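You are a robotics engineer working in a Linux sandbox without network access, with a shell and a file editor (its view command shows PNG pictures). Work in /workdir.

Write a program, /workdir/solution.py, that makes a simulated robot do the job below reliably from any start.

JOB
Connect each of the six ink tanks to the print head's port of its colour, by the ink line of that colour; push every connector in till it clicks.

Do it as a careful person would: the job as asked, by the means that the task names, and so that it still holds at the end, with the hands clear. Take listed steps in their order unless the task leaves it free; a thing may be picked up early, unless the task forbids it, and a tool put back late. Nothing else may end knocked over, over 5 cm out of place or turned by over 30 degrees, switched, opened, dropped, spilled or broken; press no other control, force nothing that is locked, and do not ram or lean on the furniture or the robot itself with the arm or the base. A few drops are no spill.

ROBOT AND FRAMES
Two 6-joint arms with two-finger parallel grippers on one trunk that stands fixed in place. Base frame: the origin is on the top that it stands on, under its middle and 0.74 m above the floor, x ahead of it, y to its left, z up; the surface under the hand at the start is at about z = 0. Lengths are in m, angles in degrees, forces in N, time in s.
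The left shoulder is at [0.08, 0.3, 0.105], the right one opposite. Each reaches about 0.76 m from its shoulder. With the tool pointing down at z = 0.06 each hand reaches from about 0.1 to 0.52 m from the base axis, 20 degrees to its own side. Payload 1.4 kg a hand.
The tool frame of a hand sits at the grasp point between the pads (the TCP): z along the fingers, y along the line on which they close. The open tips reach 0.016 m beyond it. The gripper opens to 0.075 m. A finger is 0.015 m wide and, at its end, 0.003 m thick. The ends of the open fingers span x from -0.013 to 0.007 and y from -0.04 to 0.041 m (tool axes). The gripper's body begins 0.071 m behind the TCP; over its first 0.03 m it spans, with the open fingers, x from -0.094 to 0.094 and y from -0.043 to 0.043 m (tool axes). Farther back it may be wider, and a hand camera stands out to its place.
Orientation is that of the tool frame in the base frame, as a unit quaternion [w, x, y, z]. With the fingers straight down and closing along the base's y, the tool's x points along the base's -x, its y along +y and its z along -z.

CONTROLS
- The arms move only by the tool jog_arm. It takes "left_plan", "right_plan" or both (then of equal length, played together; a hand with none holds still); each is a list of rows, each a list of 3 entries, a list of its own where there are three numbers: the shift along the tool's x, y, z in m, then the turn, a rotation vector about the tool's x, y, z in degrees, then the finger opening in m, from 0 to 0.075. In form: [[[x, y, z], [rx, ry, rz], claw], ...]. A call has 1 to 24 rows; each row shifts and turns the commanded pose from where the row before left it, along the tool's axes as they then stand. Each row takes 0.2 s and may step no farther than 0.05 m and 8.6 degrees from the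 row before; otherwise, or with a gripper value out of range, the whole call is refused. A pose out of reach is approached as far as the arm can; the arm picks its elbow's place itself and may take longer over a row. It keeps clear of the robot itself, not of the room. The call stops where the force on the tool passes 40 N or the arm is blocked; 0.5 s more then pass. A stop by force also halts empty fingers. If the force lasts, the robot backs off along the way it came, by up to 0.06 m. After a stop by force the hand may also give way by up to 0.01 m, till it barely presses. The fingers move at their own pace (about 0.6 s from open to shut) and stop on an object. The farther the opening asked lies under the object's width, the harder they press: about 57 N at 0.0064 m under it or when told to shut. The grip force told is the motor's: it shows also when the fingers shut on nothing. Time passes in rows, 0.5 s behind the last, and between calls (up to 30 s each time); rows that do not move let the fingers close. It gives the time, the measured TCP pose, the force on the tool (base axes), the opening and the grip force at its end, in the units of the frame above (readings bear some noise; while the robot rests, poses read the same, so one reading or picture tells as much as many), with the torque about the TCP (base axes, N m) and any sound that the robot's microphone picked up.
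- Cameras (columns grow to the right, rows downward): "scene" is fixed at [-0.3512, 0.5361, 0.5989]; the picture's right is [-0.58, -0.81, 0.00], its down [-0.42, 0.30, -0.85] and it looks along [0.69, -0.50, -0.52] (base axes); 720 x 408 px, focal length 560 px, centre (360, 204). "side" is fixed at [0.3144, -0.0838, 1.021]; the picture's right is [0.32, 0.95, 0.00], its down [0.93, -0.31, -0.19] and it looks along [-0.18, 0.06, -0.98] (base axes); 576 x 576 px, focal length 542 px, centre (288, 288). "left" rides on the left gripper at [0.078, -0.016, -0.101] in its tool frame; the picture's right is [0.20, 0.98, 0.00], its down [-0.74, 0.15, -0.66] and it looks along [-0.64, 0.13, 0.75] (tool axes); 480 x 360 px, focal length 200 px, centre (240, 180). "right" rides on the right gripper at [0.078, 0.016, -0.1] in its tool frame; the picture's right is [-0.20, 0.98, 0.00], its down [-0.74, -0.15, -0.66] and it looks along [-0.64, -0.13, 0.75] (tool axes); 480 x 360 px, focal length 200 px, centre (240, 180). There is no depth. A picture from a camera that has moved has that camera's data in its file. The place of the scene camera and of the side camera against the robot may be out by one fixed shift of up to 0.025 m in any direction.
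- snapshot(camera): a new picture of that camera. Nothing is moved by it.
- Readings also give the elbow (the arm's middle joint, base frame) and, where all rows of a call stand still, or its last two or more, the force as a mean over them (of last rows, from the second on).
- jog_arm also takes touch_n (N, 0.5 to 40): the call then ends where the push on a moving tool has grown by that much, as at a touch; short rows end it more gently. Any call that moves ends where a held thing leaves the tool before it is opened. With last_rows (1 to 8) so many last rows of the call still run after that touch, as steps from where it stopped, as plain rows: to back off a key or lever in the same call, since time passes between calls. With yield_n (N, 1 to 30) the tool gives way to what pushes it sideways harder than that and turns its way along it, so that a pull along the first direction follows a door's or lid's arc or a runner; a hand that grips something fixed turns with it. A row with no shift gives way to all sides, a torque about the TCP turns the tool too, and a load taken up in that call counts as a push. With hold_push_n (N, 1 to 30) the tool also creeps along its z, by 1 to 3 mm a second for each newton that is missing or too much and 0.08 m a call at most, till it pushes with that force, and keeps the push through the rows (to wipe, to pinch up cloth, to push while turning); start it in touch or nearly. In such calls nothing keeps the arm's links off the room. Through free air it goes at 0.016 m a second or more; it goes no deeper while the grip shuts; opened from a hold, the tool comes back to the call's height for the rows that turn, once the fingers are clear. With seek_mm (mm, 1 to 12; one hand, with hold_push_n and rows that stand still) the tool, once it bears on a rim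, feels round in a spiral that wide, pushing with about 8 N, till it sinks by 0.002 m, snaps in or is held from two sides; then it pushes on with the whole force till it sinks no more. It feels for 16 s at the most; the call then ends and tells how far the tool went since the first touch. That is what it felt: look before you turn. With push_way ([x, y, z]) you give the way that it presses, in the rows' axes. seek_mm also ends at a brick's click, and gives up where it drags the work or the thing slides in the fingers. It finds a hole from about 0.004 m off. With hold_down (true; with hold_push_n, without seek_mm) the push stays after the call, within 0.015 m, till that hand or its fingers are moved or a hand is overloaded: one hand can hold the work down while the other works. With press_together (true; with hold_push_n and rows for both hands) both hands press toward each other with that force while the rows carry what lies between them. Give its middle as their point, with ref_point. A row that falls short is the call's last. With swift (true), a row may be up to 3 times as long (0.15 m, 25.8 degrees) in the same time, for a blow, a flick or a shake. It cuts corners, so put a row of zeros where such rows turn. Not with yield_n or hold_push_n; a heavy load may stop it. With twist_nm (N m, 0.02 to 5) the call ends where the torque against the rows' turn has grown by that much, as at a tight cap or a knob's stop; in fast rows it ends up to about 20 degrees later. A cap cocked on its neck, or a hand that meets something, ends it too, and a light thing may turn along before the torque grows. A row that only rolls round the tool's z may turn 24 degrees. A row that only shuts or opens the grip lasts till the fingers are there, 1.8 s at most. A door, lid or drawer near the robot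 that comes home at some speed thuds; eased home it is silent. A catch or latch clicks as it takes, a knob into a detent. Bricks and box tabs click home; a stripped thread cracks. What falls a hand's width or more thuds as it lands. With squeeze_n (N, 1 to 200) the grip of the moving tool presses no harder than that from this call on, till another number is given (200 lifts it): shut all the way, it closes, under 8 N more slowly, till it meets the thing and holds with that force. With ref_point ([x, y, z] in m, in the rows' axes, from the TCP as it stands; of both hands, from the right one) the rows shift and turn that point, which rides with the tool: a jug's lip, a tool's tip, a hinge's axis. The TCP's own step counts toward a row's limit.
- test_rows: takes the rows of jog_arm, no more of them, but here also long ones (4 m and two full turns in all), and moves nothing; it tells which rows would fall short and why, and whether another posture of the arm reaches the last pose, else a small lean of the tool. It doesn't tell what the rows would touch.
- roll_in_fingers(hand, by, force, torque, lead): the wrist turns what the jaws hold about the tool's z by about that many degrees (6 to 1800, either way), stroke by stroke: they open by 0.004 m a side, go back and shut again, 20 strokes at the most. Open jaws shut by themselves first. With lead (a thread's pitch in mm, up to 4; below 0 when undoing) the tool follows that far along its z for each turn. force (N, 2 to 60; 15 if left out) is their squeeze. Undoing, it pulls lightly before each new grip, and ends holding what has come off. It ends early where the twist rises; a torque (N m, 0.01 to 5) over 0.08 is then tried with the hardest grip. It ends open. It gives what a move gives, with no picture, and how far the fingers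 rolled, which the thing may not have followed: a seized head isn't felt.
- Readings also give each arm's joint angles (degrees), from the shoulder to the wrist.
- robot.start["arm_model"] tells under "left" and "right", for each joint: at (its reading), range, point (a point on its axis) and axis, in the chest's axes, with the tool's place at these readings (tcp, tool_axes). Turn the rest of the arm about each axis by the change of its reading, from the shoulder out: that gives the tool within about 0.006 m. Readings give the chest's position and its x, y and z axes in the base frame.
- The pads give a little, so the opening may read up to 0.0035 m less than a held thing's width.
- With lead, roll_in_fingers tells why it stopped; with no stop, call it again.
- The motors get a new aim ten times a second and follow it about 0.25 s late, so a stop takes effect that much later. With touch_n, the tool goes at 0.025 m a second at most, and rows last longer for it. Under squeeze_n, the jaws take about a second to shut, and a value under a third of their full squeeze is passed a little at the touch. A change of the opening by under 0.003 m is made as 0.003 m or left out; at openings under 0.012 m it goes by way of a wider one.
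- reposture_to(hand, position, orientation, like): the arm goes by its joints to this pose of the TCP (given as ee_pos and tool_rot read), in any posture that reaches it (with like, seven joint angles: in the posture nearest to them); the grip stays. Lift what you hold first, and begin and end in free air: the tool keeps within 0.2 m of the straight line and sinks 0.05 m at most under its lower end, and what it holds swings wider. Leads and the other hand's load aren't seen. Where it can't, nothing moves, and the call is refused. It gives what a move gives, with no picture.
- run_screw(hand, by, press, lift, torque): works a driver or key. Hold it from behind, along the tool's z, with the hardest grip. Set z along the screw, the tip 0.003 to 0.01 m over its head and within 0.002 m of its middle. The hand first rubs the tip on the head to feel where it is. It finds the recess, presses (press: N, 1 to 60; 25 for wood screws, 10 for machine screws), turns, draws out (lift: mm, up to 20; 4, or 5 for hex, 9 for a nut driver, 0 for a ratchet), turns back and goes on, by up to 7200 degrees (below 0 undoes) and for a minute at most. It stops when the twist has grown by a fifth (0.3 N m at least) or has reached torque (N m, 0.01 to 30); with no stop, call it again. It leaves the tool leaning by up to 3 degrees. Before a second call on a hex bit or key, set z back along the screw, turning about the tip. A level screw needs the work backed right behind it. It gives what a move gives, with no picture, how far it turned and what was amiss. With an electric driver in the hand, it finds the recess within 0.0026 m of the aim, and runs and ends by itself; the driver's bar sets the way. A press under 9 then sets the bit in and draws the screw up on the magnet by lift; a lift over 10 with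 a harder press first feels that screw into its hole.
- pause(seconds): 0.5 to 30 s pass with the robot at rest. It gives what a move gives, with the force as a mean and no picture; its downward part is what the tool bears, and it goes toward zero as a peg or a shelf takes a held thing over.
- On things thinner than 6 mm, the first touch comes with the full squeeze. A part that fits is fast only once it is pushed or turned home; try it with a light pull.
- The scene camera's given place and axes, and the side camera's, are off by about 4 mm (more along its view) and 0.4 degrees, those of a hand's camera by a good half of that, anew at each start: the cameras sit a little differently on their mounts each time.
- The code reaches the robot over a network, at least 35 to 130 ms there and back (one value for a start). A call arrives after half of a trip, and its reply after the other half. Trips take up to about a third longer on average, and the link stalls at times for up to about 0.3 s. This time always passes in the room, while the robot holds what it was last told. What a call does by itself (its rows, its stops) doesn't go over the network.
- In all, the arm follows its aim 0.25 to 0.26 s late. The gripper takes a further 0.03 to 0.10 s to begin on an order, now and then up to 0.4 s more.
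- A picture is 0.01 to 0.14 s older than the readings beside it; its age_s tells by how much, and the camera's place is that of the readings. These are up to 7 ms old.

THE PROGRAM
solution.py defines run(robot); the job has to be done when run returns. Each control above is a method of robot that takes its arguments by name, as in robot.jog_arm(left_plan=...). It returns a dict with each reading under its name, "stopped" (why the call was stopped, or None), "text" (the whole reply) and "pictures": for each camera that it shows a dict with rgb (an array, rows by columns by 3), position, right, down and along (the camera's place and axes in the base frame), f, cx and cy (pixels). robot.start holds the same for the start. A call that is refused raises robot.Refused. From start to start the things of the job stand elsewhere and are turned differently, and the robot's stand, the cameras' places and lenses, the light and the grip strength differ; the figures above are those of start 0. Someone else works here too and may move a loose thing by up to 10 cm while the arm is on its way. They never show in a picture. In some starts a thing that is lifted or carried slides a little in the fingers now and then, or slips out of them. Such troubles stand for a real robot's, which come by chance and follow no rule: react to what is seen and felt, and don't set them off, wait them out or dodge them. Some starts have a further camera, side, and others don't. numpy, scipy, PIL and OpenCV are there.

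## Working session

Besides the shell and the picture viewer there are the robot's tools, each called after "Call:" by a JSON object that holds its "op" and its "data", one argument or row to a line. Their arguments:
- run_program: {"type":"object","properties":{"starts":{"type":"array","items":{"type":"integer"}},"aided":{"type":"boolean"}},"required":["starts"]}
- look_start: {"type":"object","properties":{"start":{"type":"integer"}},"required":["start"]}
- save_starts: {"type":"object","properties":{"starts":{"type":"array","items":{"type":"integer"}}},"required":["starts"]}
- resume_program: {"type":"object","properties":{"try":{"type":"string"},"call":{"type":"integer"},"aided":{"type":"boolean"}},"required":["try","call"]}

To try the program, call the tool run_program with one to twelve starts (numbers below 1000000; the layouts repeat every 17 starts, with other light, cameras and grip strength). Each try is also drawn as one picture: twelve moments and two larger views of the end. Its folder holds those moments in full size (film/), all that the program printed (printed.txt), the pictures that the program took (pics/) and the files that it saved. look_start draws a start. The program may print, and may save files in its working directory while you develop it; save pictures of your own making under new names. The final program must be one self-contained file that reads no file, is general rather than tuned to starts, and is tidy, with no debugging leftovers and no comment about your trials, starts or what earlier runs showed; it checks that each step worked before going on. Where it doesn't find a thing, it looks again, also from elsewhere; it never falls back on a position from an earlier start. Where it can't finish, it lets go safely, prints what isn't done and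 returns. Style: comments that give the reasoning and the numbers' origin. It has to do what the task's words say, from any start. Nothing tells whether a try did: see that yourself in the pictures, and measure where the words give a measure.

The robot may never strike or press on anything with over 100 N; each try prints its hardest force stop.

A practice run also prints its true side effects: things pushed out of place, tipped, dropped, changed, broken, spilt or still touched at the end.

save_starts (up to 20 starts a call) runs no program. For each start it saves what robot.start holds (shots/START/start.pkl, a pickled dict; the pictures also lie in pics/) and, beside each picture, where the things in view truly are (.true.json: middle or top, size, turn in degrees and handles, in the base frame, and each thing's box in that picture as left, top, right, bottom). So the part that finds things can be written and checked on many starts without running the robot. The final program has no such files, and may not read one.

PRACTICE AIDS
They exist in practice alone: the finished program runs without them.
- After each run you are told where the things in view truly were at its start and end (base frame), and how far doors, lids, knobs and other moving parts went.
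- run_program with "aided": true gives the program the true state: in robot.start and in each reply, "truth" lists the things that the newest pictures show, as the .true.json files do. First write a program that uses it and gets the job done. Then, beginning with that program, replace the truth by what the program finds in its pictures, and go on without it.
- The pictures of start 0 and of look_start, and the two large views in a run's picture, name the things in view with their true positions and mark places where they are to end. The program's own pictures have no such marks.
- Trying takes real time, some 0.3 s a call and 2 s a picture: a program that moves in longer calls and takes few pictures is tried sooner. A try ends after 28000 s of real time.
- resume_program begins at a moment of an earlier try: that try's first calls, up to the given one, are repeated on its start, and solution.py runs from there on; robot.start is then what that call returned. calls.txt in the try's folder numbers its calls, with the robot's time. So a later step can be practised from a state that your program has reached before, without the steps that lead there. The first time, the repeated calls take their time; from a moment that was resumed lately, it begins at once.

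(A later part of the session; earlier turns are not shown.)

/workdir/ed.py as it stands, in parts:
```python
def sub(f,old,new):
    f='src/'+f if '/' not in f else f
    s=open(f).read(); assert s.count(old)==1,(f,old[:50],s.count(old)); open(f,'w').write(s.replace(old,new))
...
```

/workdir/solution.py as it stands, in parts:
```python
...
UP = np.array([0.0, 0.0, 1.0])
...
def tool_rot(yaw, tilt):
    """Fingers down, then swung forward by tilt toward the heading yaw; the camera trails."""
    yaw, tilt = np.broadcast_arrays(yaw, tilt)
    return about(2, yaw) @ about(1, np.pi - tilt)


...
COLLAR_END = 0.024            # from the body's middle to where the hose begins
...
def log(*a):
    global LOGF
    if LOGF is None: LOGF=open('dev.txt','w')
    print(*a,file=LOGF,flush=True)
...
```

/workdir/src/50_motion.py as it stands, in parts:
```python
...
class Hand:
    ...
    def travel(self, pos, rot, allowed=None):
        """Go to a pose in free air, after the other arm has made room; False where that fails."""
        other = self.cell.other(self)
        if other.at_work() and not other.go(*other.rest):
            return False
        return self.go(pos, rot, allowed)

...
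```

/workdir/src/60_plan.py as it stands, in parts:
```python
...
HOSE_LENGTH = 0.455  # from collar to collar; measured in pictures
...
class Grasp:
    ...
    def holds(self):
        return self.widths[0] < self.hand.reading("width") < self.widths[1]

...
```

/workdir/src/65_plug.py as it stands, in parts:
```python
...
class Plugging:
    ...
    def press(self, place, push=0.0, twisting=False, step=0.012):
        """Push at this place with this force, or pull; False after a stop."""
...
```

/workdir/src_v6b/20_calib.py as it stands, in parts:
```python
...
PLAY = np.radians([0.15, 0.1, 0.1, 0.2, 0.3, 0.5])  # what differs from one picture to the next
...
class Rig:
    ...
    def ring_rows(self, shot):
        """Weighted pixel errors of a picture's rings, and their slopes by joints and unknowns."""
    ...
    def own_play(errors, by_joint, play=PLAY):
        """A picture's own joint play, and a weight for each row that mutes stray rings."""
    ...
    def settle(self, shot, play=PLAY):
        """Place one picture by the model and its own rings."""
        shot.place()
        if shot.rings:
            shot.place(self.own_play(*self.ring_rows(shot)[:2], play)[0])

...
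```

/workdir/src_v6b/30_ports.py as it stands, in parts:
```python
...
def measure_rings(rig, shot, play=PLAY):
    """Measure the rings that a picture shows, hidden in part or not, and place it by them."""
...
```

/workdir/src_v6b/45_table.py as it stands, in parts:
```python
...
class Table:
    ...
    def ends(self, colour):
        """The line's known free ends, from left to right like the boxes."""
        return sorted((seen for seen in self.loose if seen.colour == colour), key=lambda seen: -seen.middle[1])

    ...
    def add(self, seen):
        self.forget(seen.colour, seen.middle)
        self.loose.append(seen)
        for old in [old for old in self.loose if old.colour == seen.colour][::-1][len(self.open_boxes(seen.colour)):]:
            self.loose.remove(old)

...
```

```bash
cd /workdir && cat > final.py <<'E'
import glob,re
parts=[]
for f in sorted(glob.glob('src/[0-7]*.py')):
    lines=[l for l in open(f).read().split('\n') if not l.rstrip().endswith('#dev')]
    parts.append('\n'.join(lines).strip('\n'))
open('solution.py','w').write('\n\n\n'.join(parts)+'\n')
E
python3 final.py && python3 -c "import solution" && wc solution.py && (python3 -m pyflakes solution.py || true) ; grep -n "log(\|keep(\|tag(\|#dev\|truth\|open(\|pickle\|SHOTS" solution.py; awk '{print length}' solution.py | sort -n | tail -5; awk 'length>130{print FILENAME": "FNR": "length}' solution.py; sed -n 1,380p solution.py
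```

```text
  2018  12817 102800 solution.py
132
134
137
137
141
solution.py: 493: 131
solution.py: 1347: 132
solution.py: 1392: 134
solution.py: 1408: 137
solution.py: 1683: 131
solution.py: 1705: 137
solution.py: 1850: 141
"""Connects six ink tanks to the print head's ports of the same colour.

The arms are soft and their readings are degrees off, so everything is aimed by the hand cameras:

1. Both hands look at the ring marks round the twelve ports. One fit to these pictures gives the
   ports' places and colours together with the arms' reading errors.
2. The connectors on the table are found by colour and shape, and put in an order that keeps
   plugged hoses off those that are still to be taken.
3. Each connector is taken with the fingers leaning forward; one that can't be taken like that
   is first laid down elsewhere. It is measured in the fingers, led into its port and pushed
   harder and harder till it clicks.
4. All twelve are looked at once more, and any that isn't home is pushed again or plugged anew.

Lengths are in m, angles in rad and forces in N, unless something else is said.
"""
import cv2
import numpy as np
from scipy.spatial.transform import Rotation


# --------------------------------------------------------------------------- geometry

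UP = np.array([0.0, 0.0, 1.0])
SIDE = {"left": 1, "right": -1}


def unit(v):
    return v / np.linalg.norm(v, axis=-1, keepdims=True)


def wrap(angle):
    return (angle + np.pi) % (2 * np.pi) - np.pi


def level(angle):
    """The horizontal unit vector(s) at this heading."""
    return np.stack([np.cos(angle), np.sin(angle), np.zeros_like(angle)], -1)


def heading_of(v):
    return np.arctan2(v[..., 1], v[..., 0])


def about(axis, angle):
    """Rotation matrices about the coordinate axis 0, 1 or 2."""
    c, s = np.cos(angle), np.sin(angle)
    m = np.zeros(np.shape(angle) + (3, 3))
    i, j = (axis + 1) % 3, (axis + 2) % 3
    m[..., axis, axis] = 1
    m[..., i, i], m[..., i, j], m[..., j, i], m[..., j, j] = c, -s, s, c
    return m


def turn(rotvec):
    return cv2.Rodrigues(np.asarray(rotvec, float))[0]


def rotvec_of(matrix):
    return Rotation.from_matrix(matrix).as_rotvec()


def tool_rot(yaw, tilt):
    """Fingers down, then swung forward by tilt toward the heading yaw; the camera trails."""
    yaw, tilt = np.broadcast_arrays(yaw, tilt)
    return about(2, yaw) @ about(1, np.pi - tilt)


def yaw_tilt(rot):
    return heading_of(rot[:, 1]) - np.pi / 2, np.arctan2(-rot[2, 0], -rot[2, 2])


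class Chain:
    """One arm in closed form, with its sizes taken from the robot's own arm model.

    Joints (rad): base yaw, shoulder, elbow, wrist pitch, wrist yaw, roll. All methods
    take any number of poses at once.
    """

    def __init__(self, model, chest):
        point = np.array(model["point"]) + chest
        at = np.radians(model["at"])
        limits = np.radians(model["range"])
        axes = np.array(model["tool_axes"]).T
        self.base = np.r_[point[0, :2], 0.0]
        self.shoulder = np.array([np.hypot(*(point[1] - point[0])[:2]), 0.0, point[1, 2]])
        fore = point[4] - point[3]
        self.upper, self.fore = np.linalg.norm(point[3] - point[1]), np.linalg.norm(fore)
        self.crook = at[1] + at[3] - np.arctan2(np.hypot(*fore[:2]), fore[2])
        wrist = point[6] + axes[:, 2] * ((point[5] - point[6]) @ axes[:, 2])
        self.palm = np.linalg.norm(wrist - point[4])
        self.tcp = axes.T @ (np.array(model["tcp"]) + chest - wrist)
        limits[5] -= np.pi / 2  # the wrist yaw reads 90 degrees when straight
        limits[0] = np.abs(limits[0]).min() * np.array([-1, 1])
        self.low, self.high = limits[[0, 1, 3, 4, 5, 6]].T

    def links(self, q):
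        """Points on the six joint axes, those axes, and the tool's position and rotation."""
        q = np.moveaxis(np.asarray(q), -1, 0)
        base = about(2, q[0])
        forearm = base @ about(1, q[1] + q[2] - self.crook)
        palm = base @ about(1, q[1] + q[2] + q[3])
        rot = palm @ about(0, q[4]) @ about(2, q[5])
        shoulder = self.base + base @ self.shoulder
        elbow = shoulder + self.upper * (base @ about(1, q[1]))[..., 2]
        pitch = elbow + self.fore * forearm[..., 2]
        wrist = pitch + self.palm * palm[..., 2]
        points = np.stack([self.base + 0 * wrist, shoulder, elbow, pitch, wrist, wrist], -2)
        axes = np.stack([base[..., 2]] + [base[..., 1]] * 3 + [palm[..., 0], rot[..., 2]], -2)
        return points, axes, wrist + rot @ self.tcp, rot

    def pose(self, q):
        return self.links(q)[2:]

    def joints(self, pos, rot):
        """The joint angles for a tool pose; out of reach the elbow comes out of its range."""
        wrist = pos - rot @ self.tcp - self.base
        yaw = heading_of(wrist)
        local = about(2, -yaw) @ rot
        total = np.arctan2(local[..., 0, 2], local[..., 2, 2]) % (2 * np.pi)
        wrist_yaw = -np.arcsin(np.clip(local[..., 1, 2], -1, 1))
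        roll = np.arctan2(local[..., 1, 0], local[..., 1, 1])
        out = np.hypot(wrist[..., 0], wrist[..., 1]) - self.shoulder[0] - self.palm * np.sin(total)
        up = wrist[..., 2] - self.shoulder[2] - self.palm * np.cos(total)
        cos = (out**2 + up**2 - self.upper**2 - self.fore**2) / (2 * self.upper * self.fore)
        bend = np.where(cos < 1, np.arccos(np.clip(cos, -1, 1)), -1.0)
        shoulder = np.arctan2(out, up) - np.arctan2(
            self.fore * np.sin(bend), self.upper + self.fore * np.cos(bend))
        elbow = bend + self.crook
        return np.stack([yaw, shoulder, elbow, total - shoulder - elbow, wrist_yaw, roll], -1)

    def slack(self, q):
        """How far the tightest joint is from its stop; a nearly straight elbow counts too."""
        to_stop = np.minimum(q - self.low, self.high - q).min(-1)
        return np.minimum(to_stop, q[..., 2] - self.crook - np.radians(20))

    def jacobian(self, q, point):
        """6 x 6: the motion and the turn of a point on the tool for each joint."""
        points, axes, _, _ = self.links(q)
        return np.vstack([np.cross(axes, point - points).T, axes.T])

    def weight_torques(self, q):
        """Gravity's torque on each joint, from rough link masses; only its pattern matters."""
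        points, axes, pos, rot = self.links(q)
        centres = np.stack([(points[1] + points[2]) / 2, (points[2] + points[3]) / 2, points[4],
                            points[4], pos + rot @ [-0.04, 0, -0.08]])
        weights = -9.81 * np.outer([1.2, 0.9, 0.4, 0.4, 0.6], UP)
        moments = np.cross(centres[None] - points[:, None], weights[None])
        carried = np.triu(np.ones((6, 5)), -1)
        return np.einsum("jkd,jd,jk->j", moments, axes, carried)


# --------------------------------------------------------------------------- self-calibration

PORT_PITCH = 0.046   # centre to centre, on both boxes; measured in pictures
PORT_Z = 0.040       # height of the ports over the table
NEAREST_FRONT = 0.41  # x of the boxes' fronts, to be safe until they are measured
RING_OUT, RING_IN = 0.0140, 0.0080  # radii of the coloured ring round a port

# What the motors' readings miss, joint by joint, as mean and spread in degrees: a fixed offset,
# and the give per N m of load. The last row is the camera's seat on its mount (mm, degrees).
ERROR_MEAN = np.array([[0.0] * 6, [0.06, 0.06, 0.06, 0.25, 0.25, 0.25], [0.0] * 6])
ERROR_SPREAD = np.array([[2.0] * 6, [0.01, 0.05, 0.1, 0.3, 0.4, 0.4], [3.0, 3.0, 3.0, 0.3, 0.3, 0.3]])
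ERROR_UNIT = np.array([[np.pi / 180] * 6] * 2 + [[0.001] * 3 + [np.pi / 180] * 3])
PLAY = np.radians([0.15, 0.1, 0.1, 0.2, 0.3, 0.5])  # what differs from one picture to the next
FINGERTIP = np.array([0.0053, 0.0, 0.016])          # the apex that shut fingers show to their camera; tool axes


def camera_axes(picture):
    axes = np.array([picture["right"], picture["down"], picture["along"]]).T
    return Rotation.from_matrix(axes).as_matrix()


def read_pose(reply, hand):
    w, x, y, z = reply[hand + "_tool_rot"]
    return np.array(reply[hand + "_ee_pos"]), Rotation.from_quat([x, y, z, w]).as_matrix()


class Arm:
    """An arm's chain, its camera's mount and the estimate of its reading errors."""

    def __init__(self, start, hand):
        self.hand = hand
        self.chain = Chain(start["arm_model"][hand], np.array(start["chest position"]))
        pos, rot = read_pose(start, hand)
        picture = start["pictures"][hand]
        self.mount_pos = rot.T @ (np.array(picture["position"]) - pos)
        self.mount_rot = rot.T @ camera_axes(picture)
        self.errors = ERROR_MEAN * ERROR_UNIT
        self.fingertip = None  # where the camera sees the apex of the shut fingers, in its own axes

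    def error_terms(self, q):
        return np.array([np.ones(6), self.chain.weight_torques(q)])

    def joint_error(self, q):
        return (self.error_terms(q) * self.errors[:2]).sum(0)

    def true_joints(self, read_q):
        return read_q + self.joint_error(read_q)

    def read_joints(self, true_q):
        """What the motors must read for the arm to truly stand at these angles."""
        return true_q - self.joint_error(true_q - self.joint_error(true_q))

    def camera_in_tool(self):
        return self.mount_pos + self.errors[2, :3], turn(self.errors[2, 3:]) @ self.mount_rot

    def measure_fingertip(self, shots):
        """Shut fingers are the one dark wedge that stays put in all pictures of their hand."""
        expected = (FINGERTIP - self.mount_pos) @ self.mount_rot
        centre, scale = shots[0].centre, shots[0].f / expected[2]
        left, top = np.round(centre + scale * expected[:2]).astype(int) - [20, 12]
        light = np.percentile([shot.rgb[top:top + 32, left:left + 41].max(2) for shot in shots], 80, axis=0)
        dark = light < (light.min() + np.median(light[:8])) / 2
        above = np.flatnonzero(dark.sum(1) < 3)
        if len(above) and 3 < above[-1] < 22:
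            column = np.nonzero(dark[above[-1] + 1:above[-1] + 6])[1].mean()
            self.fingertip = np.r_[([left + column, top + above[-1] + 0.5] - centre) / scale, expected[2]]

    def fingertip_rows(self):
        """How far the ray to the fingers' apex misses it, in pixels of 0.0005 m, and the slopes by the camera's seat."""
        pos, rot = self.camera_in_tool()
        ray = rot @ self.fingertip
        across = (np.eye(3) - np.outer(unit(ray), unit(ray))) / 0.0005
        return across @ (FINGERTIP - pos - ray), across @ np.hstack([np.eye(3), np.cross(np.eye(3), ray).T])


class Shot:
    """A hand camera's picture with the best estimate of where it was taken from."""

    def __init__(self, arm, picture, opening):
        self.arm, self.opening = arm, opening
        self.rgb = np.ascontiguousarray(picture["rgb"], dtype=np.uint8)
        self.f = picture["f"]
        self.centre = np.array([picture["cx"], picture["cy"]]) - 0.5
        rot = camera_axes(picture) @ arm.mount_rot.T
        self.q = arm.chain.joints(np.array(picture["position"]) - rot @ arm.mount_pos, rot)
        self.terms = arm.error_terms(self.q)
        self.rings = []  # (box, slot, pixel, 2 x 2 weight)
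        self.place()

    def place(self, play=0.0):
        self.true_q = self.q + (self.terms * self.arm.errors[:2]).sum(0) + play
        self.tool_pos, self.tool_rot = self.arm.chain.pose(self.true_q)
        pos, rot = self.arm.camera_in_tool()
        self.pos, self.rot = self.tool_pos + self.tool_rot @ pos, self.tool_rot @ rot

    def from_tool(self, points):
        return self.tool_pos + points @ self.tool_rot.T

    def depth(self, points):
        return (points - self.pos) @ self.rot[:, 2]

    def project(self, points):
        local = (points - self.pos) @ self.rot
        return self.centre + self.f * local[..., :2] / np.maximum(local[..., 2:], 1e-3)

    def rays(self, pixels):
        xy = (np.asarray(pixels, float) - self.centre) / self.f
        return np.concatenate([xy, np.ones_like(xy[..., :1])], -1) @ self.rot.T

    def on_plane(self, pixels, point, normal):
        rays = self.rays(pixels)
        return self.pos + rays * (((point - self.pos) @ normal) / (rays @ normal))[..., None]

    def inside(self, pixels, border=0):
        height, width = self.rgb.shape[:2]
        return ((pixels >= border) & (pixels <= [width - 1 - border, height - 1 - border])).all(-1)

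    def slope(self, point):
        """2 x 3: how a point's pixel moves with the point."""
        x, y, z = (point - self.pos) @ self.rot
        return self.f / z * np.array([[1, 0, -x / z], [0, 1, -y / z]]) @ self.rot.T

    def camera_slope(self, point):
        """2 x 6: how a point's pixel moves with a shift and a turn of the camera."""
        slope = self.slope(point)
        return np.hstack([-slope, np.cross(slope, point - self.pos)])


def sample(image, pixels, outside=0.0):
    """Bilinear values of an image at any array of pixels."""
    grid = np.clip(pixels, -9, 9999).astype(np.float32).reshape(-1, pixels.shape[-2], 2)
    values = cv2.remap(image, grid, None, cv2.INTER_LINEAR, borderValue=(outside,) * 4)
    return values.reshape(pixels.shape[:-1] + image.shape[2:])


class Rig:
    """Both arms' errors and the two rows of ports, fitted to every picture that shows ports.

    Box 0 is the one on the robot's left, box 1 the one on its right; slots count from the
    left. A box is (x, y, yaw) of the middle of its row of ports.
    """

    def __init__(self, start):
        self.arms = {hand: Arm(start, hand) for hand in SIDE}
        self.boxes = None
        self.colours = None  # [box][slot]
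        self.tanks = None    # the box that carries the tanks
        self.shots = []

    def port(self, box, slot):
        x, y, yaw = self.boxes[box]
        return np.array([x, y, PORT_Z]) + (2.5 - slot) * PORT_PITCH * level(yaw + np.pi / 2)

    def inward(self, box):
        return level(self.boxes[box, 2])

    def before_fronts(self, points):
        """How far points lie on the robot's side of the boxes' fronts."""
        if self.boxes is None:
            return NEAREST_FRONT - points[..., 0]
        gaps = [(np.r_[self.boxes[box, :2], 0.0] - points) @ self.inward(box) for box in (0, 1)]
        return np.where(points[..., 1] > self.boxes[:, 1].mean(), *gaps)

    def ring_rows(self, shot):
        """Weighted pixel errors of a picture's rings, and their slopes by joints and unknowns."""
        first = 18 * (shot.arm.hand == "right")
        joints = shot.arm.chain.jacobian(shot.true_q, shot.pos)
        mount = np.kron(np.eye(2), shot.tool_rot)
        errors, by_joint, by_unknown = [], [], []
        for box, slot, pixel, weight in shot.rings:
            port = self.port(box, slot)
            by_camera = weight @ shot.camera_slope(port)
            row = np.zeros((2, 42))
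            row[:, first:first + 12] = np.hstack([by_camera @ joints * term for term in shot.terms])
            row[:, first + 12:first + 18] = by_camera @ mount
            swing = -(2.5 - slot) * PORT_PITCH * self.inward(box)
            row[:, 36 + 3 * box:39 + 3 * box] = weight @ shot.slope(port) @ np.c_[np.eye(3)[:, :2], swing]
            errors.append(weight @ (pixel - shot.project(port)))
            by_joint.append(by_camera @ joints)
            by_unknown.append(row)
        return np.concatenate(errors), np.vstack(by_joint), np.vstack(by_unknown)

    @staticmethod
    def own_play(errors, by_joint, play=PLAY):
        """A picture's own joint play, and a weight for each row that mutes stray rings."""
        weight = np.ones(len(errors))
        for _ in range(4):
            rows = by_joint * weight[:, None]
            found = np.linalg.solve(rows.T @ rows + np.diag(play**-2.0), rows.T @ (errors * weight))
            left = ((errors - by_joint @ found).reshape(-1, 2) ** 2).sum(1)
            weight = np.repeat((1 + left / 6) ** -0.5, 2)
        return found, weight

    def settle(self, shot, play=PLAY):
        """Place one picture by the model and its own rings."""
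        shot.place()
        if shot.rings:
            shot.place(self.own_play(*self.ring_rows(shot)[:2], play)[0])

    def solve(self, rounds=2):
        """Gauss-Newton over all pictures, each one's own play taken out."""
        arms = list(self.arms.values())
        mean, spread = np.tile((ERROR_MEAN * ERROR_UNIT).ravel(), 2), np.tile((ERROR_SPREAD * ERROR_UNIT).ravel(), 2)
        for _ in range(rounds):
            now = np.concatenate([arm.errors.ravel() for arm in arms])
            normal = np.diag(np.r_[spread**-2.0, np.ones(6)])
            pull = np.r_[(mean - now) / spread**2, np.zeros(6)]
            for arm, seat in zip(arms, (slice(12, 18), slice(30, 36))):
                if arm.fingertip is not None:
                    errors, rows = arm.fingertip_rows()
                    normal[seat, seat] += rows.T @ rows
                    pull[seat] += rows.T @ errors
            for shot in self.shots:
                shot.place()
                if shot.rings:
                    errors, by_joint, rows = self.ring_rows(shot)
                    weight = self.own_play(errors, by_joint)[1]
                    errors, by_joint, rows = errors * weight, by_joint * weight[:, None], rows * weight[:, None]
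                    information = np.linalg.inv(np.eye(len(errors)) + (by_joint * PLAY**2) @ by_joint.T)
                    normal += rows.T @ information @ rows
                    pull += rows.T @ information @ errors
            step = np.linalg.solve(normal, pull)
            for arm, change in zip(arms, step[:36].reshape(2, 3, 6)):
                arm.errors = arm.errors + change
            self.boxes = self.boxes + step[36:].reshape(2, 3)
        for shot in self.shots:
            self.settle(shot)
python3.13: No module named pyflakes
```

```bash
cd /workdir && awk 'length>125{print FNR": "$0}' solution.py; echo ----; python3 - <<'E'
import ast,re,collections,tokenize,io
src=open('solution.py').read(); t=ast.parse(src)
words=collections.Counter(tok.string for tok in tokenize.generate_tokens(io.StringIO(src).readline) if tok.type==tokenize.NAME)
print('once:',[w for w,c in words.items() if c==1 and re.search(r'(def|class) %s\b|^%s\b.*=|self\.%s\b[^(]*= '%(w,w,w),src,re.M)])
for f in ast.walk(t):
    if isinstance(f,ast.FunctionDef):
        st={n.id for n in ast.walk(f) if isinstance(n,ast.Name) and isinstance(n.ctx,ast.Store)}|{a.arg for a in f.args.args}
        ld={n.id for n in ast.walk(f) if isinstance(n,ast.Name) and isinstance(n.ctx,ast.Load)}
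        un=st-ld-{'_','self'}
        if un: print('unused in',f.name,un)
import builtins
top={n.id for s in t.body if isinstance(s,ast.Assign) for n in ast.walk(s) if isinstance(n,ast.Name) and isinstance(n.ctx,ast.Store)}|{s.name for s in t.body if isinstance(s,(ast.FunctionDef,ast.ClassDef))}|{'cv2','np','Rotation'}|set(dir(builtins))
def check(f,outer):
    st={n.id for n in ast.walk(f) if isinstance(n,ast.Name) and isinstance(n.ctx,ast.Store)}|{n.arg for n in ast.walk(f) if isinstance(n,ast.arg)}|{n.name for n in ast.walk(f) if isinstance(n,(ast.FunctionDef,ast.ExceptHandler))}
    ld={n.id for n in ast.walk(f) if isinstance(n,ast.Name) and isinstance(n.ctx,ast.Load)}
    if ld-st-outer: print('UNDEFINED in',f.name,ld-st-outer)
for s in t.body:
    for f in ([s] if isinstance(s,ast.FunctionDef) else s.body if isinstance(s,ast.ClassDef) else []):
        if isinstance(f,ast.FunctionDef): check(f,top)
E
echo ----; grep -n -i -E '(#|""").*(\bstarts?\b|trial|\btries\b|\bruns?\b|earlier|measured|seen in|tuned)' solution.py | cut -c1-170
```

```text
493:         points = rig.port(box, slot) + 0.012 * inward + 0.07 * UP + np.outer(np.arange(-0.012, 0.013, 0.004), np.cross(UP, inward))
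936:         points = [seen.middle + along * level(seen.heading) for seen in self.loose if seen is not but for along in (-0.01, 0.01)]
1097:         """Free the fingers of a hose that they may have pinched: open, they point down or draw back, so that it slides off."""
1280:             alike = (kind == tried_kind) * (1 + bool(grasp and tried and (grasp.hand, grasp.tilt) == (tried.hand, tried.tilt)))
1347:             return [(cost + self.setbacks(self.seen.middle, kind, grasp), kind, grasp, landing) for cost, grasp, landing in options]
1392:         lines[colour] = states, {state: forecast(table, colour, [box for box in (0, 1) if state >> box & 1]) for state in set(states)}
1408:                     cost += 0.5 * sum(ramp(cv2.pointPolygonTest(swept, tuple(other[:2]), True), -0.01, 0.0) for other in others.values())
1550:             if self.clicked != was_clicked or not (self.grasp.holds() and self.press(place + [0.0015, 0, 0], push, push > 5)):
1654:                     if hand.travel(np.add([x, hand.side * y, z], shift), tool_rot(hand.side * np.radians(yaw), np.radians(tilt))):
1683:         grid = [np.array([x, y, 0.0]) for x in (self.rig.boxes[:, 0].min() - 0.09, 0.22, 0.12) for y in np.arange(-0.6, 0.61, 0.2)]
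1687:         for spot, yaws in [(hint, yaws) for yaws in sides for hint in self.hints[colour]] + [(spot, sides[0]) for spot in grid]:
1705:             fresh = [new for new in table.ends(seen.colour) if new.shot is view.shot and np.linalg.norm(new.middle - seen.middle) < 0.15]
1850:         self.hints[colour] += [here + (other - here) * min((HOSE_LENGTH + COLLAR_END) / np.linalg.norm(other - here), 1) for other in others]
1919:                 ends = [(box, colour) for colour in self.rig.colours[box][first:first + 3] if (box, colour) in self.table.plugged]
----
once: []
unused in measure_rings {'shift'}
----
154:PORT_PITCH = 0.046   # centre to centre, on both boxes; measured in pictures
156:NEAREST_FRONT = 0.41  # x of the boxes' fronts, to be safe until they are measured
572:# the axis from the body's middle, radius) in mm; measured in close pictures.
683:    """Pattern search: the values near start with the highest score."""
1185:HOSE_LENGTH = 0.455  # from collar to collar; measured in pictures
1450:# How far a joint's servo gives way per N m, measured by pushing. The wrist is so soft that a
1647:            # The hands start close over the boxes: first straight back and up.
```

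```bash
cd /workdir && cat src/30_ports.py | grep -v '#dev$'; sed -n 1338,1412p solution.py
```

```text
# --------------------------------------------------------------------------- seeing the ports

# Hue of each ink's colour in degrees, after white balance; black has none.
HUES = {"cyan": 201, "magenta": 331, "yellow": 49, "orange": 20, "green": 136}
COLOURS = list(HUES) + ["black"]


def hue_and_saturation(rgb):
    hsv = cv2.cvtColor(np.asarray(rgb, np.float32).reshape(-1, 1, 3), cv2.COLOR_RGB2HSV)
    return hsv[:, 0, 0].reshape(np.shape(rgb)[:-1]), hsv[:, 0, 1].reshape(np.shape(rgb)[:-1])


def colour_name(rgb):
    """The ink colour of a value that is given as a fraction of the white beside it."""
    hue, _ = hue_and_saturation(rgb)
    if np.ptp(rgb) < 0.17:
        return "black"
    return min(HUES, key=lambda name: abs((hue - HUES[name] + 180) % 360 - 180))


def bullseyes(shot):
    """Whole port marks in a picture, wherever they are: (pixel, mean width in pixels, colour).

    In the smallest of the three channels every ink colour is dark, so each mark is a dark
    ring round a light disc round a dark dot.
    """
    big = cv2.resize(shot.rgb, None, fx=2, fy=2, interpolation=cv2.INTER_CUBIC)
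    grey = big.min(2).astype(np.float32)
    white = cv2.blur(cv2.dilate(grey, np.ones((41, 41), np.uint8)), (21, 21))
    found = []
    for fraction in (0.55, 0.45, 0.68):
        dark = (grey < fraction * white).astype(np.uint8)
        outlines, tree = cv2.findContours(dark, cv2.RETR_TREE, cv2.CHAIN_APPROX_NONE)
        for outer, (_, _, child, _) in zip(outlines, tree[0] if outlines else []):
            if child < 0 or tree[0][child][2] < 0 or len(outer) < 40 or len(outlines[child]) < 16:
                continue
            middle, size, angle = cv2.fitEllipse(outer)
            inner_middle, inner_size, _ = cv2.fitEllipse(outlines[child])
            if (abs(-cv2.contourArea(outer, True) / (np.pi / 4 * np.prod(size)) - 1) > 0.03
                    or not 0.45 < np.sqrt(np.prod(inner_size) / np.prod(size)) < 0.72
                    or np.hypot(*np.subtract(middle, inner_middle)) > 0.08 * min(size)):
                continue
            pixel = (np.array(inner_middle) - 0.5) / 2
            if any(np.hypot(*(pixel - other[0])) < 4 for other in found):
                continue
            circle = level(np.arange(24) * np.pi / 12)[:, :2] * size / 2 @ about(2, np.radians(angle))[:2, :2].T
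            ring, face = (np.median(sample(big, (middle + k * circle)[None])[0], 0) for k in (0.8, 1.2))
            found.append((pixel, np.sqrt(np.prod(size)) / 2, colour_name(ring / np.maximum(face, 1))))
    return found


def find_boxes(rig, shots):
    """First places and colour order of the twelve ports; False unless all were seen."""
    marks = [(shot, *mark) for shot in shots for mark in bullseyes(shot)]
    if len(marks) < 24:
        return False
    # A mark's apparent area tells its depth, since the fronts face the robot.
    fronts = []
    for shot, pixel, width, _ in marks:
        ray = shot.rays(pixel)
        fronts.append(shot.pos[0] + ray[0] * shot.f * 2 * RING_OUT * np.sqrt(abs(ray[0])) / width)
    front = np.median(fronts)
    across = np.array([1.0, 0.0, 0.0])
    spots = np.array([shot.on_plane(pixel, front * across, across) for shot, pixel, _, _ in marks])
    # The unfitted cameras scatter a port by up to about 0.03 m; ports of one colour are much
    # farther apart. So each colour gives two heaps, one on each box.
    heaps = {}
    for colour in COLOURS:
        left = [i for i, mark in enumerate(marks) if mark[3] == colour and abs(spots[i, 2] - PORT_Z) < 0.06]
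        pair = []
        while left and len(pair) < 2:
            y = spots[left, 1]
            middle = y[np.argmax((np.abs(y[:, None] - y) < 0.025).sum(1))]
            pair.append([i for i in left if abs(spots[i, 1] - middle) < 0.045])
            left = [i for i in left if abs(spots[i, 1] - middle) > 0.08]
        if len(pair) < 2:
            return False
        for box, heap in enumerate(sorted(pair, key=lambda heap: -np.median(spots[heap, 1]))):
            heaps[box, colour] = heap
    # Each picture's own shift is taken out before the heaps are put in order.
    place = {key: np.median(spots[heap, 1]) for key, heap in heaps.items()}
    for _ in range(5):
        shift = {}
        for key, heap in heaps.items():
            for i in heap:
                shift.setdefault(id(marks[i][0]), []).append(spots[i, 1] - place[key])
        place = {key: np.median([spots[i, 1] - np.median(shift[id(marks[i][0])]) for i in heap])
                 for key, heap in heaps.items()}
    order = [sorted(COLOURS, key=lambda colour: -place[box, colour]) for box in (0, 1)]
    rows = np.array([[place[box, colour] for colour in order[box]] for box in (0, 1)])
    if np.abs(np.diff(rows) + PORT_PITCH).max() > 0.4 * PORT_PITCH:
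        return False
    rig.colours = order
    rig.boxes = np.array([[front, row.mean(), 0.0] for row in rows])
    for shot in shots:
        shot.rings = []
    for (box, colour), heap in heaps.items():
        for i in heap:
            marks[i][0].rings.append((box, order[box].index(colour), marks[i][1], np.eye(2) / 0.7))
    rig.shots = list(shots)
    rig.solve(8)
    for shot in shots:
        measure_rings(rig, shot)
    rig.solve(3)
    rig.tanks = max((0, 1), key=lambda box: ink_above(rig, box, shots))
    return True


def ink_above(rig, box, shots):
    """How coloured the front is 0.07 m over a box's ports: the tanks show their ink there."""
    inward, values = rig.inward(box), []
    for slot in range(6):
        points = rig.port(box, slot) + 0.012 * inward + 0.07 * UP + np.outer(np.arange(-0.012, 0.013, 0.004), np.cross(UP, inward))
        for shot in shots:
            pixels = shot.project(points)
            if rig.colours[box][slot] != "black" and shot.inside(pixels).all():
                rgb = np.median(sample(shot.rgb, pixels[None])[0], 0)
                values.append(np.ptp(rgb) > 0.35 * rgb.max() and colour_name(rgb / rgb.max()) == rig.colours[box][slot])
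    return np.mean(values or [0])


def steepest(profiles, radii, near, sign):
    """For each radial profile, the radius and height of its best step within 3 mm of near."""
    step = sign * (profiles[:, 8:] - profiles[:, :-8])
    middle = radii[4:-4]
    step = np.where(np.abs(middle - near) < 0.003, np.maximum(step, 0), 0)
    weight = np.maximum(step - 0.6 * step.max(1, keepdims=True), 0)
    return (weight * middle).sum(1) / (weight.sum(1) + 1e-9), step.max(1)


def ring_offset(shot, grey, middle, axes):
    """Where a ring lies in its face against this guess, from whatever part of its two edges shows.

    Returns the offset and its information matrix, or None.
    """
    spokes = level(np.arange(48) * np.pi / 24)[:, :2]
    radii = np.arange(0.003, 0.0181, 0.00025)
    pixels = shot.project(middle + (spokes @ axes)[:, None] * radii[:, None])
    profiles = sample(grey, pixels)
    seen = shot.inside(pixels).all(1)
    if seen.sum() < 16:
        return None
    white = np.percentile(profiles[seen, -4], 80)
    ring = profiles[:, np.searchsorted(radii, (RING_IN + RING_OUT) / 2)]
    rows, misses = [], []
    for near, sign in ((RING_OUT, 1), (RING_IN, -1)):
        radius, height = steepest(profiles, radii, near, sign)
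        good = seen & (height > 0.25 * white) & (ring < 0.6 * white)
        rows.append(spokes[good])
        misses.append(radius[good] - near)
    rows, misses = np.vstack(rows), np.concatenate(misses)
    if len(rows) < 30:
        return None
    grid = np.mgrid[-8:9, -8:9].reshape(2, -1).T * 0.0003
    offset = grid[np.argmax((np.abs(grid @ rows.T - misses) < 0.0005).sum(1))]
    for _ in range(3):
        fits = np.abs(rows @ offset - misses) < 0.0006
        if fits.sum() < 30:
            return None
        offset = np.linalg.lstsq(rows[fits], misses[fits], rcond=None)[0]
    return offset, rows[fits].T @ rows[fits] / 48


def measure_rings(rig, shot, play=PLAY):
    """Measure the rings that a picture shows, hidden in part or not, and place it by them."""
    grey = shot.rgb.min(2).astype(np.float32)
    shift = np.zeros(2)
    for _ in range(2):
        shot.rings = []
        for box in (0, 1):
            axes = np.array([level(rig.boxes[box, 2] + np.pi / 2), UP])
            for slot in range(6):
                port = rig.port(box, slot)
                facing = unit(port - shot.pos) @ rig.inward(box)
                depth = shot.depth(port)
                if depth < 0.04 or facing < 0.35 or depth > 0.45 * facing or not shot.inside(shot.project(port)):
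                    continue
                found = ring_offset(shot, grey, port, axes)
                if found is not None:
                    offset, information = found
                    to_face = np.linalg.inv(shot.slope(port) @ axes.T)
                    scale = shot.f / depth
                    # A whole ring is good to about 0.2 pixels.
                    weight = np.linalg.cholesky(information + 1e-6 * np.eye(2)).T @ to_face * scale * facing / 0.2
                    shot.rings.append((box, slot, shot.project(port + offset @ axes), weight))
        rig.settle(shot, play)
                    landing = grasp.possible(*at) and self.best_landing(grasp.shut(), *at, landings)
                    if landing:
                        cost = 3 + (twist % 180 != 0) * 1.5 + abs(tilt) / 60 + (hand not in self.hands[:1]) * 0.5
                        found.append((cost + landing[0] + grasp.crowding(*at, self.obstacles), grasp, landing[1:]))
        return found

    def best_move(self):
        """(cost, kind, grasp, landing): plug it in, move it to a better place, or at worst pull it out by its hose."""
        def priced(kind, options):
            return [(cost + self.setbacks(self.seen.middle, kind, grasp), kind, grasp, landing) for cost, grasp, landing in options]

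        moves = priced("pull", [(12, None, None)]) + priced("plug", self.plugging_grasps())
        if min(move[0] for move in moves) > 3 + self.setbacks(self.seen.middle, "move"):
            moves += priced("move", self.moving_grasps())
        return min(moves, key=lambda move: move[0])


def forecast(table, colour, boxes):
    """Points along a line's hose, and its free ends by box, once it is plugged in at these boxes too.

    The shapes are as measured in pictures: a hose between two ports bows out in a half ellipse;
    from one port it curves out and then runs along the fronts. The far end keeps its distance
    from them, and the stiff hose pushes it 0.035 m farther off, up to 0.44 m from the port.
    """
    free = {box: seen.middle for box, seen in zip(table.open_boxes(colour), table.ends(colour)) if box not in boxes}
    share = (1 - np.cos(np.linspace(0, np.pi, 60)))[:, None] / 2
    if len(free) == 2:
        return free[0] + share * (free[1] - free[0]), free
    box = 1 - min(free, default=1)
    collar, out = table.seat(box, colour, -COLLAR_END) * [1, 1, 0], -table.rig.inward(box)
    if not free:
        chord = table.seat(1, colour, -COLLAR_END) * [1, 1, 0] - collar
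        bow = 0.38 * np.sqrt(max(0.42 - np.linalg.norm(chord), 0))
        return collar + share * chord + 2 * np.sqrt(share * (1 - share)) * bow * out, free
    depth = (free[1 - box] - collar) @ out
    if box in boxes:
        span = min(np.linalg.norm(free[1 - box] - collar) + 0.035, 0.44)
        free[1 - box] = collar + depth * out + np.sqrt(max(span**2 - depth**2, 0)) * np.cross(UP, out) * (1 - 2 * box)
    bow = max(depth, 0.085)
    depths = bow * (1 - np.exp(-7 * share)) + (depth - bow) * share**3
    return collar + share * (free[1 - box] - collar - depth * out) + depths * out, free


def order_costs(table, ends):
    """For each free end: the trouble that lies ahead if it goes in first and the others in their best order.

    Trouble is a hose that lies on a connector when its turn comes, since the fingers may take
    both; a hose that sweeps over a connector; and a line that is pushed along, and may swing about.
    """
    bits = 1 << np.arange(len(ends))
    done = (np.arange(2 * bits[-1])[:, None] & bits) > 0  # every set of ends that may be in by then
    lines = {}  # for each colour: its state in each of these sets, and the forecast for each state
    for colour in {end.colour for end in ends}:
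        states = sum(done[:, i] << end.box for i, end in enumerate(ends) if end.colour == colour)
        lines[colour] = states, {state: forecast(table, colour, [box for box in (0, 1) if state >> box & 1]) for state in set(states)}
    costs = np.zeros(done.shape)
    for i, end in enumerate(ends):
        collar = table.seat(end.box, end.colour, -COLLAR_END)
        states, lies = lines[end.colour]
        for state, (_, free) in lies.items():
            if end.box not in free:
                continue
            middle, far_end = free[end.box], free.get(1 - end.box, table.seat(1 - end.box, end.colour))
            if len(free) == 2:
                costs[states == state, i] += 20 * max(0.37 - np.linalg.norm(collar - far_end), 0)
            swept = np.array([middle, collar, middle + 0.25 * unit(far_end - middle)], np.float32)[:, :2].copy()
            for other_states, other_lies in (line for colour, line in lines.items() if colour != end.colour):
                for other_state, (hose, others) in other_lies.items():
                    doubt = 0.015 * (state > 0 or len(others) < 2)  # of a forecast
                    cost = 2 * ramp(np.linalg.norm((hose - middle)[:, :2], axis=1).min(), 0.03 + doubt, 0.015)
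                    cost += 0.5 * sum(ramp(cv2.pointPolygonTest(swept, tuple(other[:2]), True), -0.01, 0.0) for other in others.values())
                    costs[(states == state) & (other_states == other_state), i] += cost
    ahead = np.zeros(len(done))
    for now in range(len(done) - 2, -1, -1):
        ahead[now] = (costs[now] + ahead[now | bits])[~done[now]].min()
```

```bash
cd /workdir && cp solution.py /tmp/before.py && grep -n "measure_rings(\|\.settle(shot\|rig.settle(" solution.py; python3 - <<'E'
from ed import *
sub('src/30_ports.py','''    shift = np.zeros(2)
    for _ in range(2):
        shot.rings = []''','''    for _ in range(2):
        shot.rings = []''')
sub('src/30_ports.py','''0.07 * UP + np.outer(np.arange(-0.012, 0.013, 0.004), np.cross(UP, inward))
''','''0.07 * UP
        points = points + np.outer(np.arange(-0.012, 0.013, 0.004), np.cross(UP, inward))
''')
sub('src/45_table.py','''for seen in self.loose if seen is not but for along in (-0.01, 0.01)]''','''for seen in self.loose if seen is not but
                  for along in (-0.01, 0.01)]''')
sub('src/50_motion.py','''"""Free the fingers of a hose that they may have pinched: open, they point down or draw back, so that it slides off."""''','''"""Free the fingers of a pinched hose: open, they point down or draw back, so that it slides off."""''')
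sub('src/60_plan.py','''            alike = (kind == tried_kind) * (1 + bool(grasp and tried and (grasp.hand, grasp.tilt) == (tried.hand, tried.tilt)))
''','''            same_grasp = bool(grasp and tried and (grasp.hand, grasp.tilt) == (tried.hand, tried.tilt))
            alike = (kind == tried_kind) * (1 + same_grasp)
''')
sub('src/60_plan.py','''kind, grasp, landing) for cost, grasp, landing in options]''','''kind, grasp, landing)
                    for cost, grasp, landing in options]''')
sub('src/60_plan.py','''if state >> box & 1]) for state in set(states)}''','''if state >> box & 1])
                                 for state in set(states)}''')
sub('src/60_plan.py','''True), -0.01, 0.0) for other in others.values())''','''True), -0.01, 0.0)
                                      for other in others.values())''')
sub('src/65_plug.py','''            if self.clicked != was_clicked or not (self.grasp.holds() and self.press(place + [0.0015, 0, 0], push, push > 5)):
                break
''','''            if self.clicked != was_clicked or not self.grasp.holds():
                break
            if not self.press(place + [0.0015, 0, 0], push, push > 5):
                break
''')
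sub('src/70_job.py','''                    if hand.travel(np.add([x, hand.side * y, z], shift), tool_rot(hand.side * np.radians(yaw), np.radians(tilt))):
''','''                    rot = tool_rot(hand.side * np.radians(yaw), np.radians(tilt))
                    if hand.travel(np.add([x, hand.side * y, z], shift), rot):
''')
sub('src/70_job.py','''        grid = [np.array([x, y, 0.0]) for x in (self.rig.boxes[:, 0].min() - 0.09, 0.22, 0.12) for y in np.arange(-0.6, 0.61, 0.2)]
''','''        grid = [np.array([x, y, 0.0]) for x in (self.rig.boxes[:, 0].min() - 0.09, 0.22, 0.12)
                for y in np.arange(-0.6, 0.61, 0.2)]
''')
sub('src/70_job.py','''        for spot, yaws in [(hint, yaws) for yaws in sides for hint in self.hints[colour]] + [(spot, sides[0]) for spot in grid]:
''','''        looks = [(hint, yaws) for yaws in sides for hint in self.hints[colour]] + [(spot, sides[0]) for spot in grid]
        for spot, yaws in looks:
''')
sub('src/70_job.py','''            fresh = [new for new in table.ends(seen.colour) if new.shot is view.shot and np.linalg.norm(new.middle - seen.middle) < 0.15]
''','''            fresh = [new for new in table.ends(seen.colour)
                     if new.shot is view.shot and np.linalg.norm(new.middle - seen.middle) < 0.15]
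''')
sub('src/70_job.py','''        self.hints[colour] += [here + (other - here) * min((HOSE_LENGTH + COLLAR_END) / np.linalg.norm(other - here), 1) for other in others]
''','''        self.hints[colour] += [here + (other - here) * min((HOSE_LENGTH + COLLAR_END) / np.linalg.norm(other - here), 1)
                               for other in others]
''')
sub('src/70_job.py','''                ends = [(box, colour) for colour in self.rig.colours[box][first:first + 3] if (box, colour) in self.table.plugged]
''','''                ends = [(box, colour) for colour in self.rig.colours[box][first:first + 3]
                        if (box, colour) in self.table.plugged]
''')
E
./mk.sh && timeout 500 python3 t13.py "[12]" x 2>&1 | tail -8 | cut -c1-200; python3 final.py && python3 -c "import solution" && diff /tmp/before.py solution.py | grep -c '^[<>]'; awk 'length>125' solution.py | wc -l; tail -32 solution.py
```

```text
378:            self.settle(shot)
483:        measure_rings(rig, shot)
544:def measure_rings(rig, shot, play=PLAY):
566:        rig.settle(shot, play)
897:        measure_rings(self.rig, shot)
1494:        measure_rings(rig, shot)
built
   seat 0 cyan 13.0 0.50
   seat 0 cyan 13.0 0.50
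   seat 0 cyan 13.0 0.40
 check: out (0, 'cyan')
   press [11.  -0.   0.8] 4.0 -> [25.5 -2.8 13.5] yt [ 2.5 47.1] F [-0.2, 0.1, 0.5] 
   runaway [ 0.0255 -0.0028  0.0135]
   press [ 9.5 -0.   0.8] 0.0 -> [9.5 0.  0.8] yt [ 1.1 43. ] F [-0.2, 0.1, 0.5] 
 again cyan 0 0.004 False 0.0
43
0
            if hand.towing:
                pos, rot = hand.pose()
                if self.rig.before_fronts(pos) < 0.03:
                    self.let_go(hand, -0.055 * rot[:, 2])
                else:
                    self.put_down(Grasp(hand, 0.0, yaw_tilt(rot)[1]))
                self.table.loose.clear()

    def leave(self):
        """Take the hands clear, and tell what isn't done."""
        for hand in self.hands.values():
            if hand.at_work() and not hand.go(*hand.rest):
                pos, rot = hand.pose()
                hand.line(pos + [-0.05, 0, 0.05], rot, touch_n=10)
        if self.rig.tanks is None:
            print("Not done: the ports were not found, so no line is connected.")
            return
        missing = [f"{colour} at the {'tank' if box == self.rig.tanks else 'print head'}"
                   for colour in COLOURS for box in (0, 1) if (box, colour) not in self.home]
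        print("Not done: " + ", ".join(missing) + "." if missing else "All twelve connectors are home.")


def run(robot):
    job = Job(robot)
    for _ in range(4):
        try:
            if job.work():
                break
        except Exception as error:  # whatever it was, no hand may be left holding a line
            print("Interrupted:", repr(error))
            job.release()
    job.leave()
```

```bash
cd /workdir && python3 - <<'E'
from ed import *
sub('src/20_calib.py','def own_play(errors, by_joint, play=PLAY):','def own_play(errors, by_joint):')
sub('src/20_calib.py','np.diag(play**-2.0)','np.diag(PLAY**-2.0)')
sub('src/20_calib.py','def settle(self, shot, play=PLAY):','def settle(self, shot):')
sub('src/20_calib.py','self.own_play(*self.ring_rows(shot)[:2], play)[0]','self.own_play(*self.ring_rows(shot)[:2])[0]')
sub('src/30_ports.py','def measure_rings(rig, shot, play=PLAY):','def measure_rings(rig, shot):')
sub('src/30_ports.py','rig.settle(shot, play)','rig.settle(shot)')
E
./mk.sh && timeout 550 python3 t13.py "[12]" x > /tmp/dry.txt 2>&1; grep -c PLUGGED /tmp/dry.txt; grep -i -c "traceback\|interrupted\|error" /tmp/dry.txt; tail -2 /tmp/dry.txt | cut -c1-150; python3 final.py && python3 -c "import solution" && rm -rf src_v7 && cp -r src src_v7 && cp solution.py v7_solution.py && md5sum solution.py && grep -c "#dev\|log(" solution.py; python3 -c "print([(n,n%17) for n in range(170,194)])"
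```

```text
built
0
0
   press [ 9.5 -0.   0.8] 0.0 -> [9.5 0.  0.8] yt [ 1.1 43. ] F [-0.2, 0.1, 0.5] 
 again cyan 0 0.004 False 0.0
f7fa18708e19ac6bc3fed1b5b5be9b53  solution.py
0
[(170, 0), (171, 1), (172, 2), (173, 3), (174, 4), (175, 5), (176, 6), (177, 7), (178, 8), (179, 9), (180, 10), (181, 11), (182, 12), (183, 13), (184, 14), (185, 15), (186, 16), (187, 0), (188, 1), (189, 2), (190, 3), (191, 4), (192, 5), (193, 6)]
```

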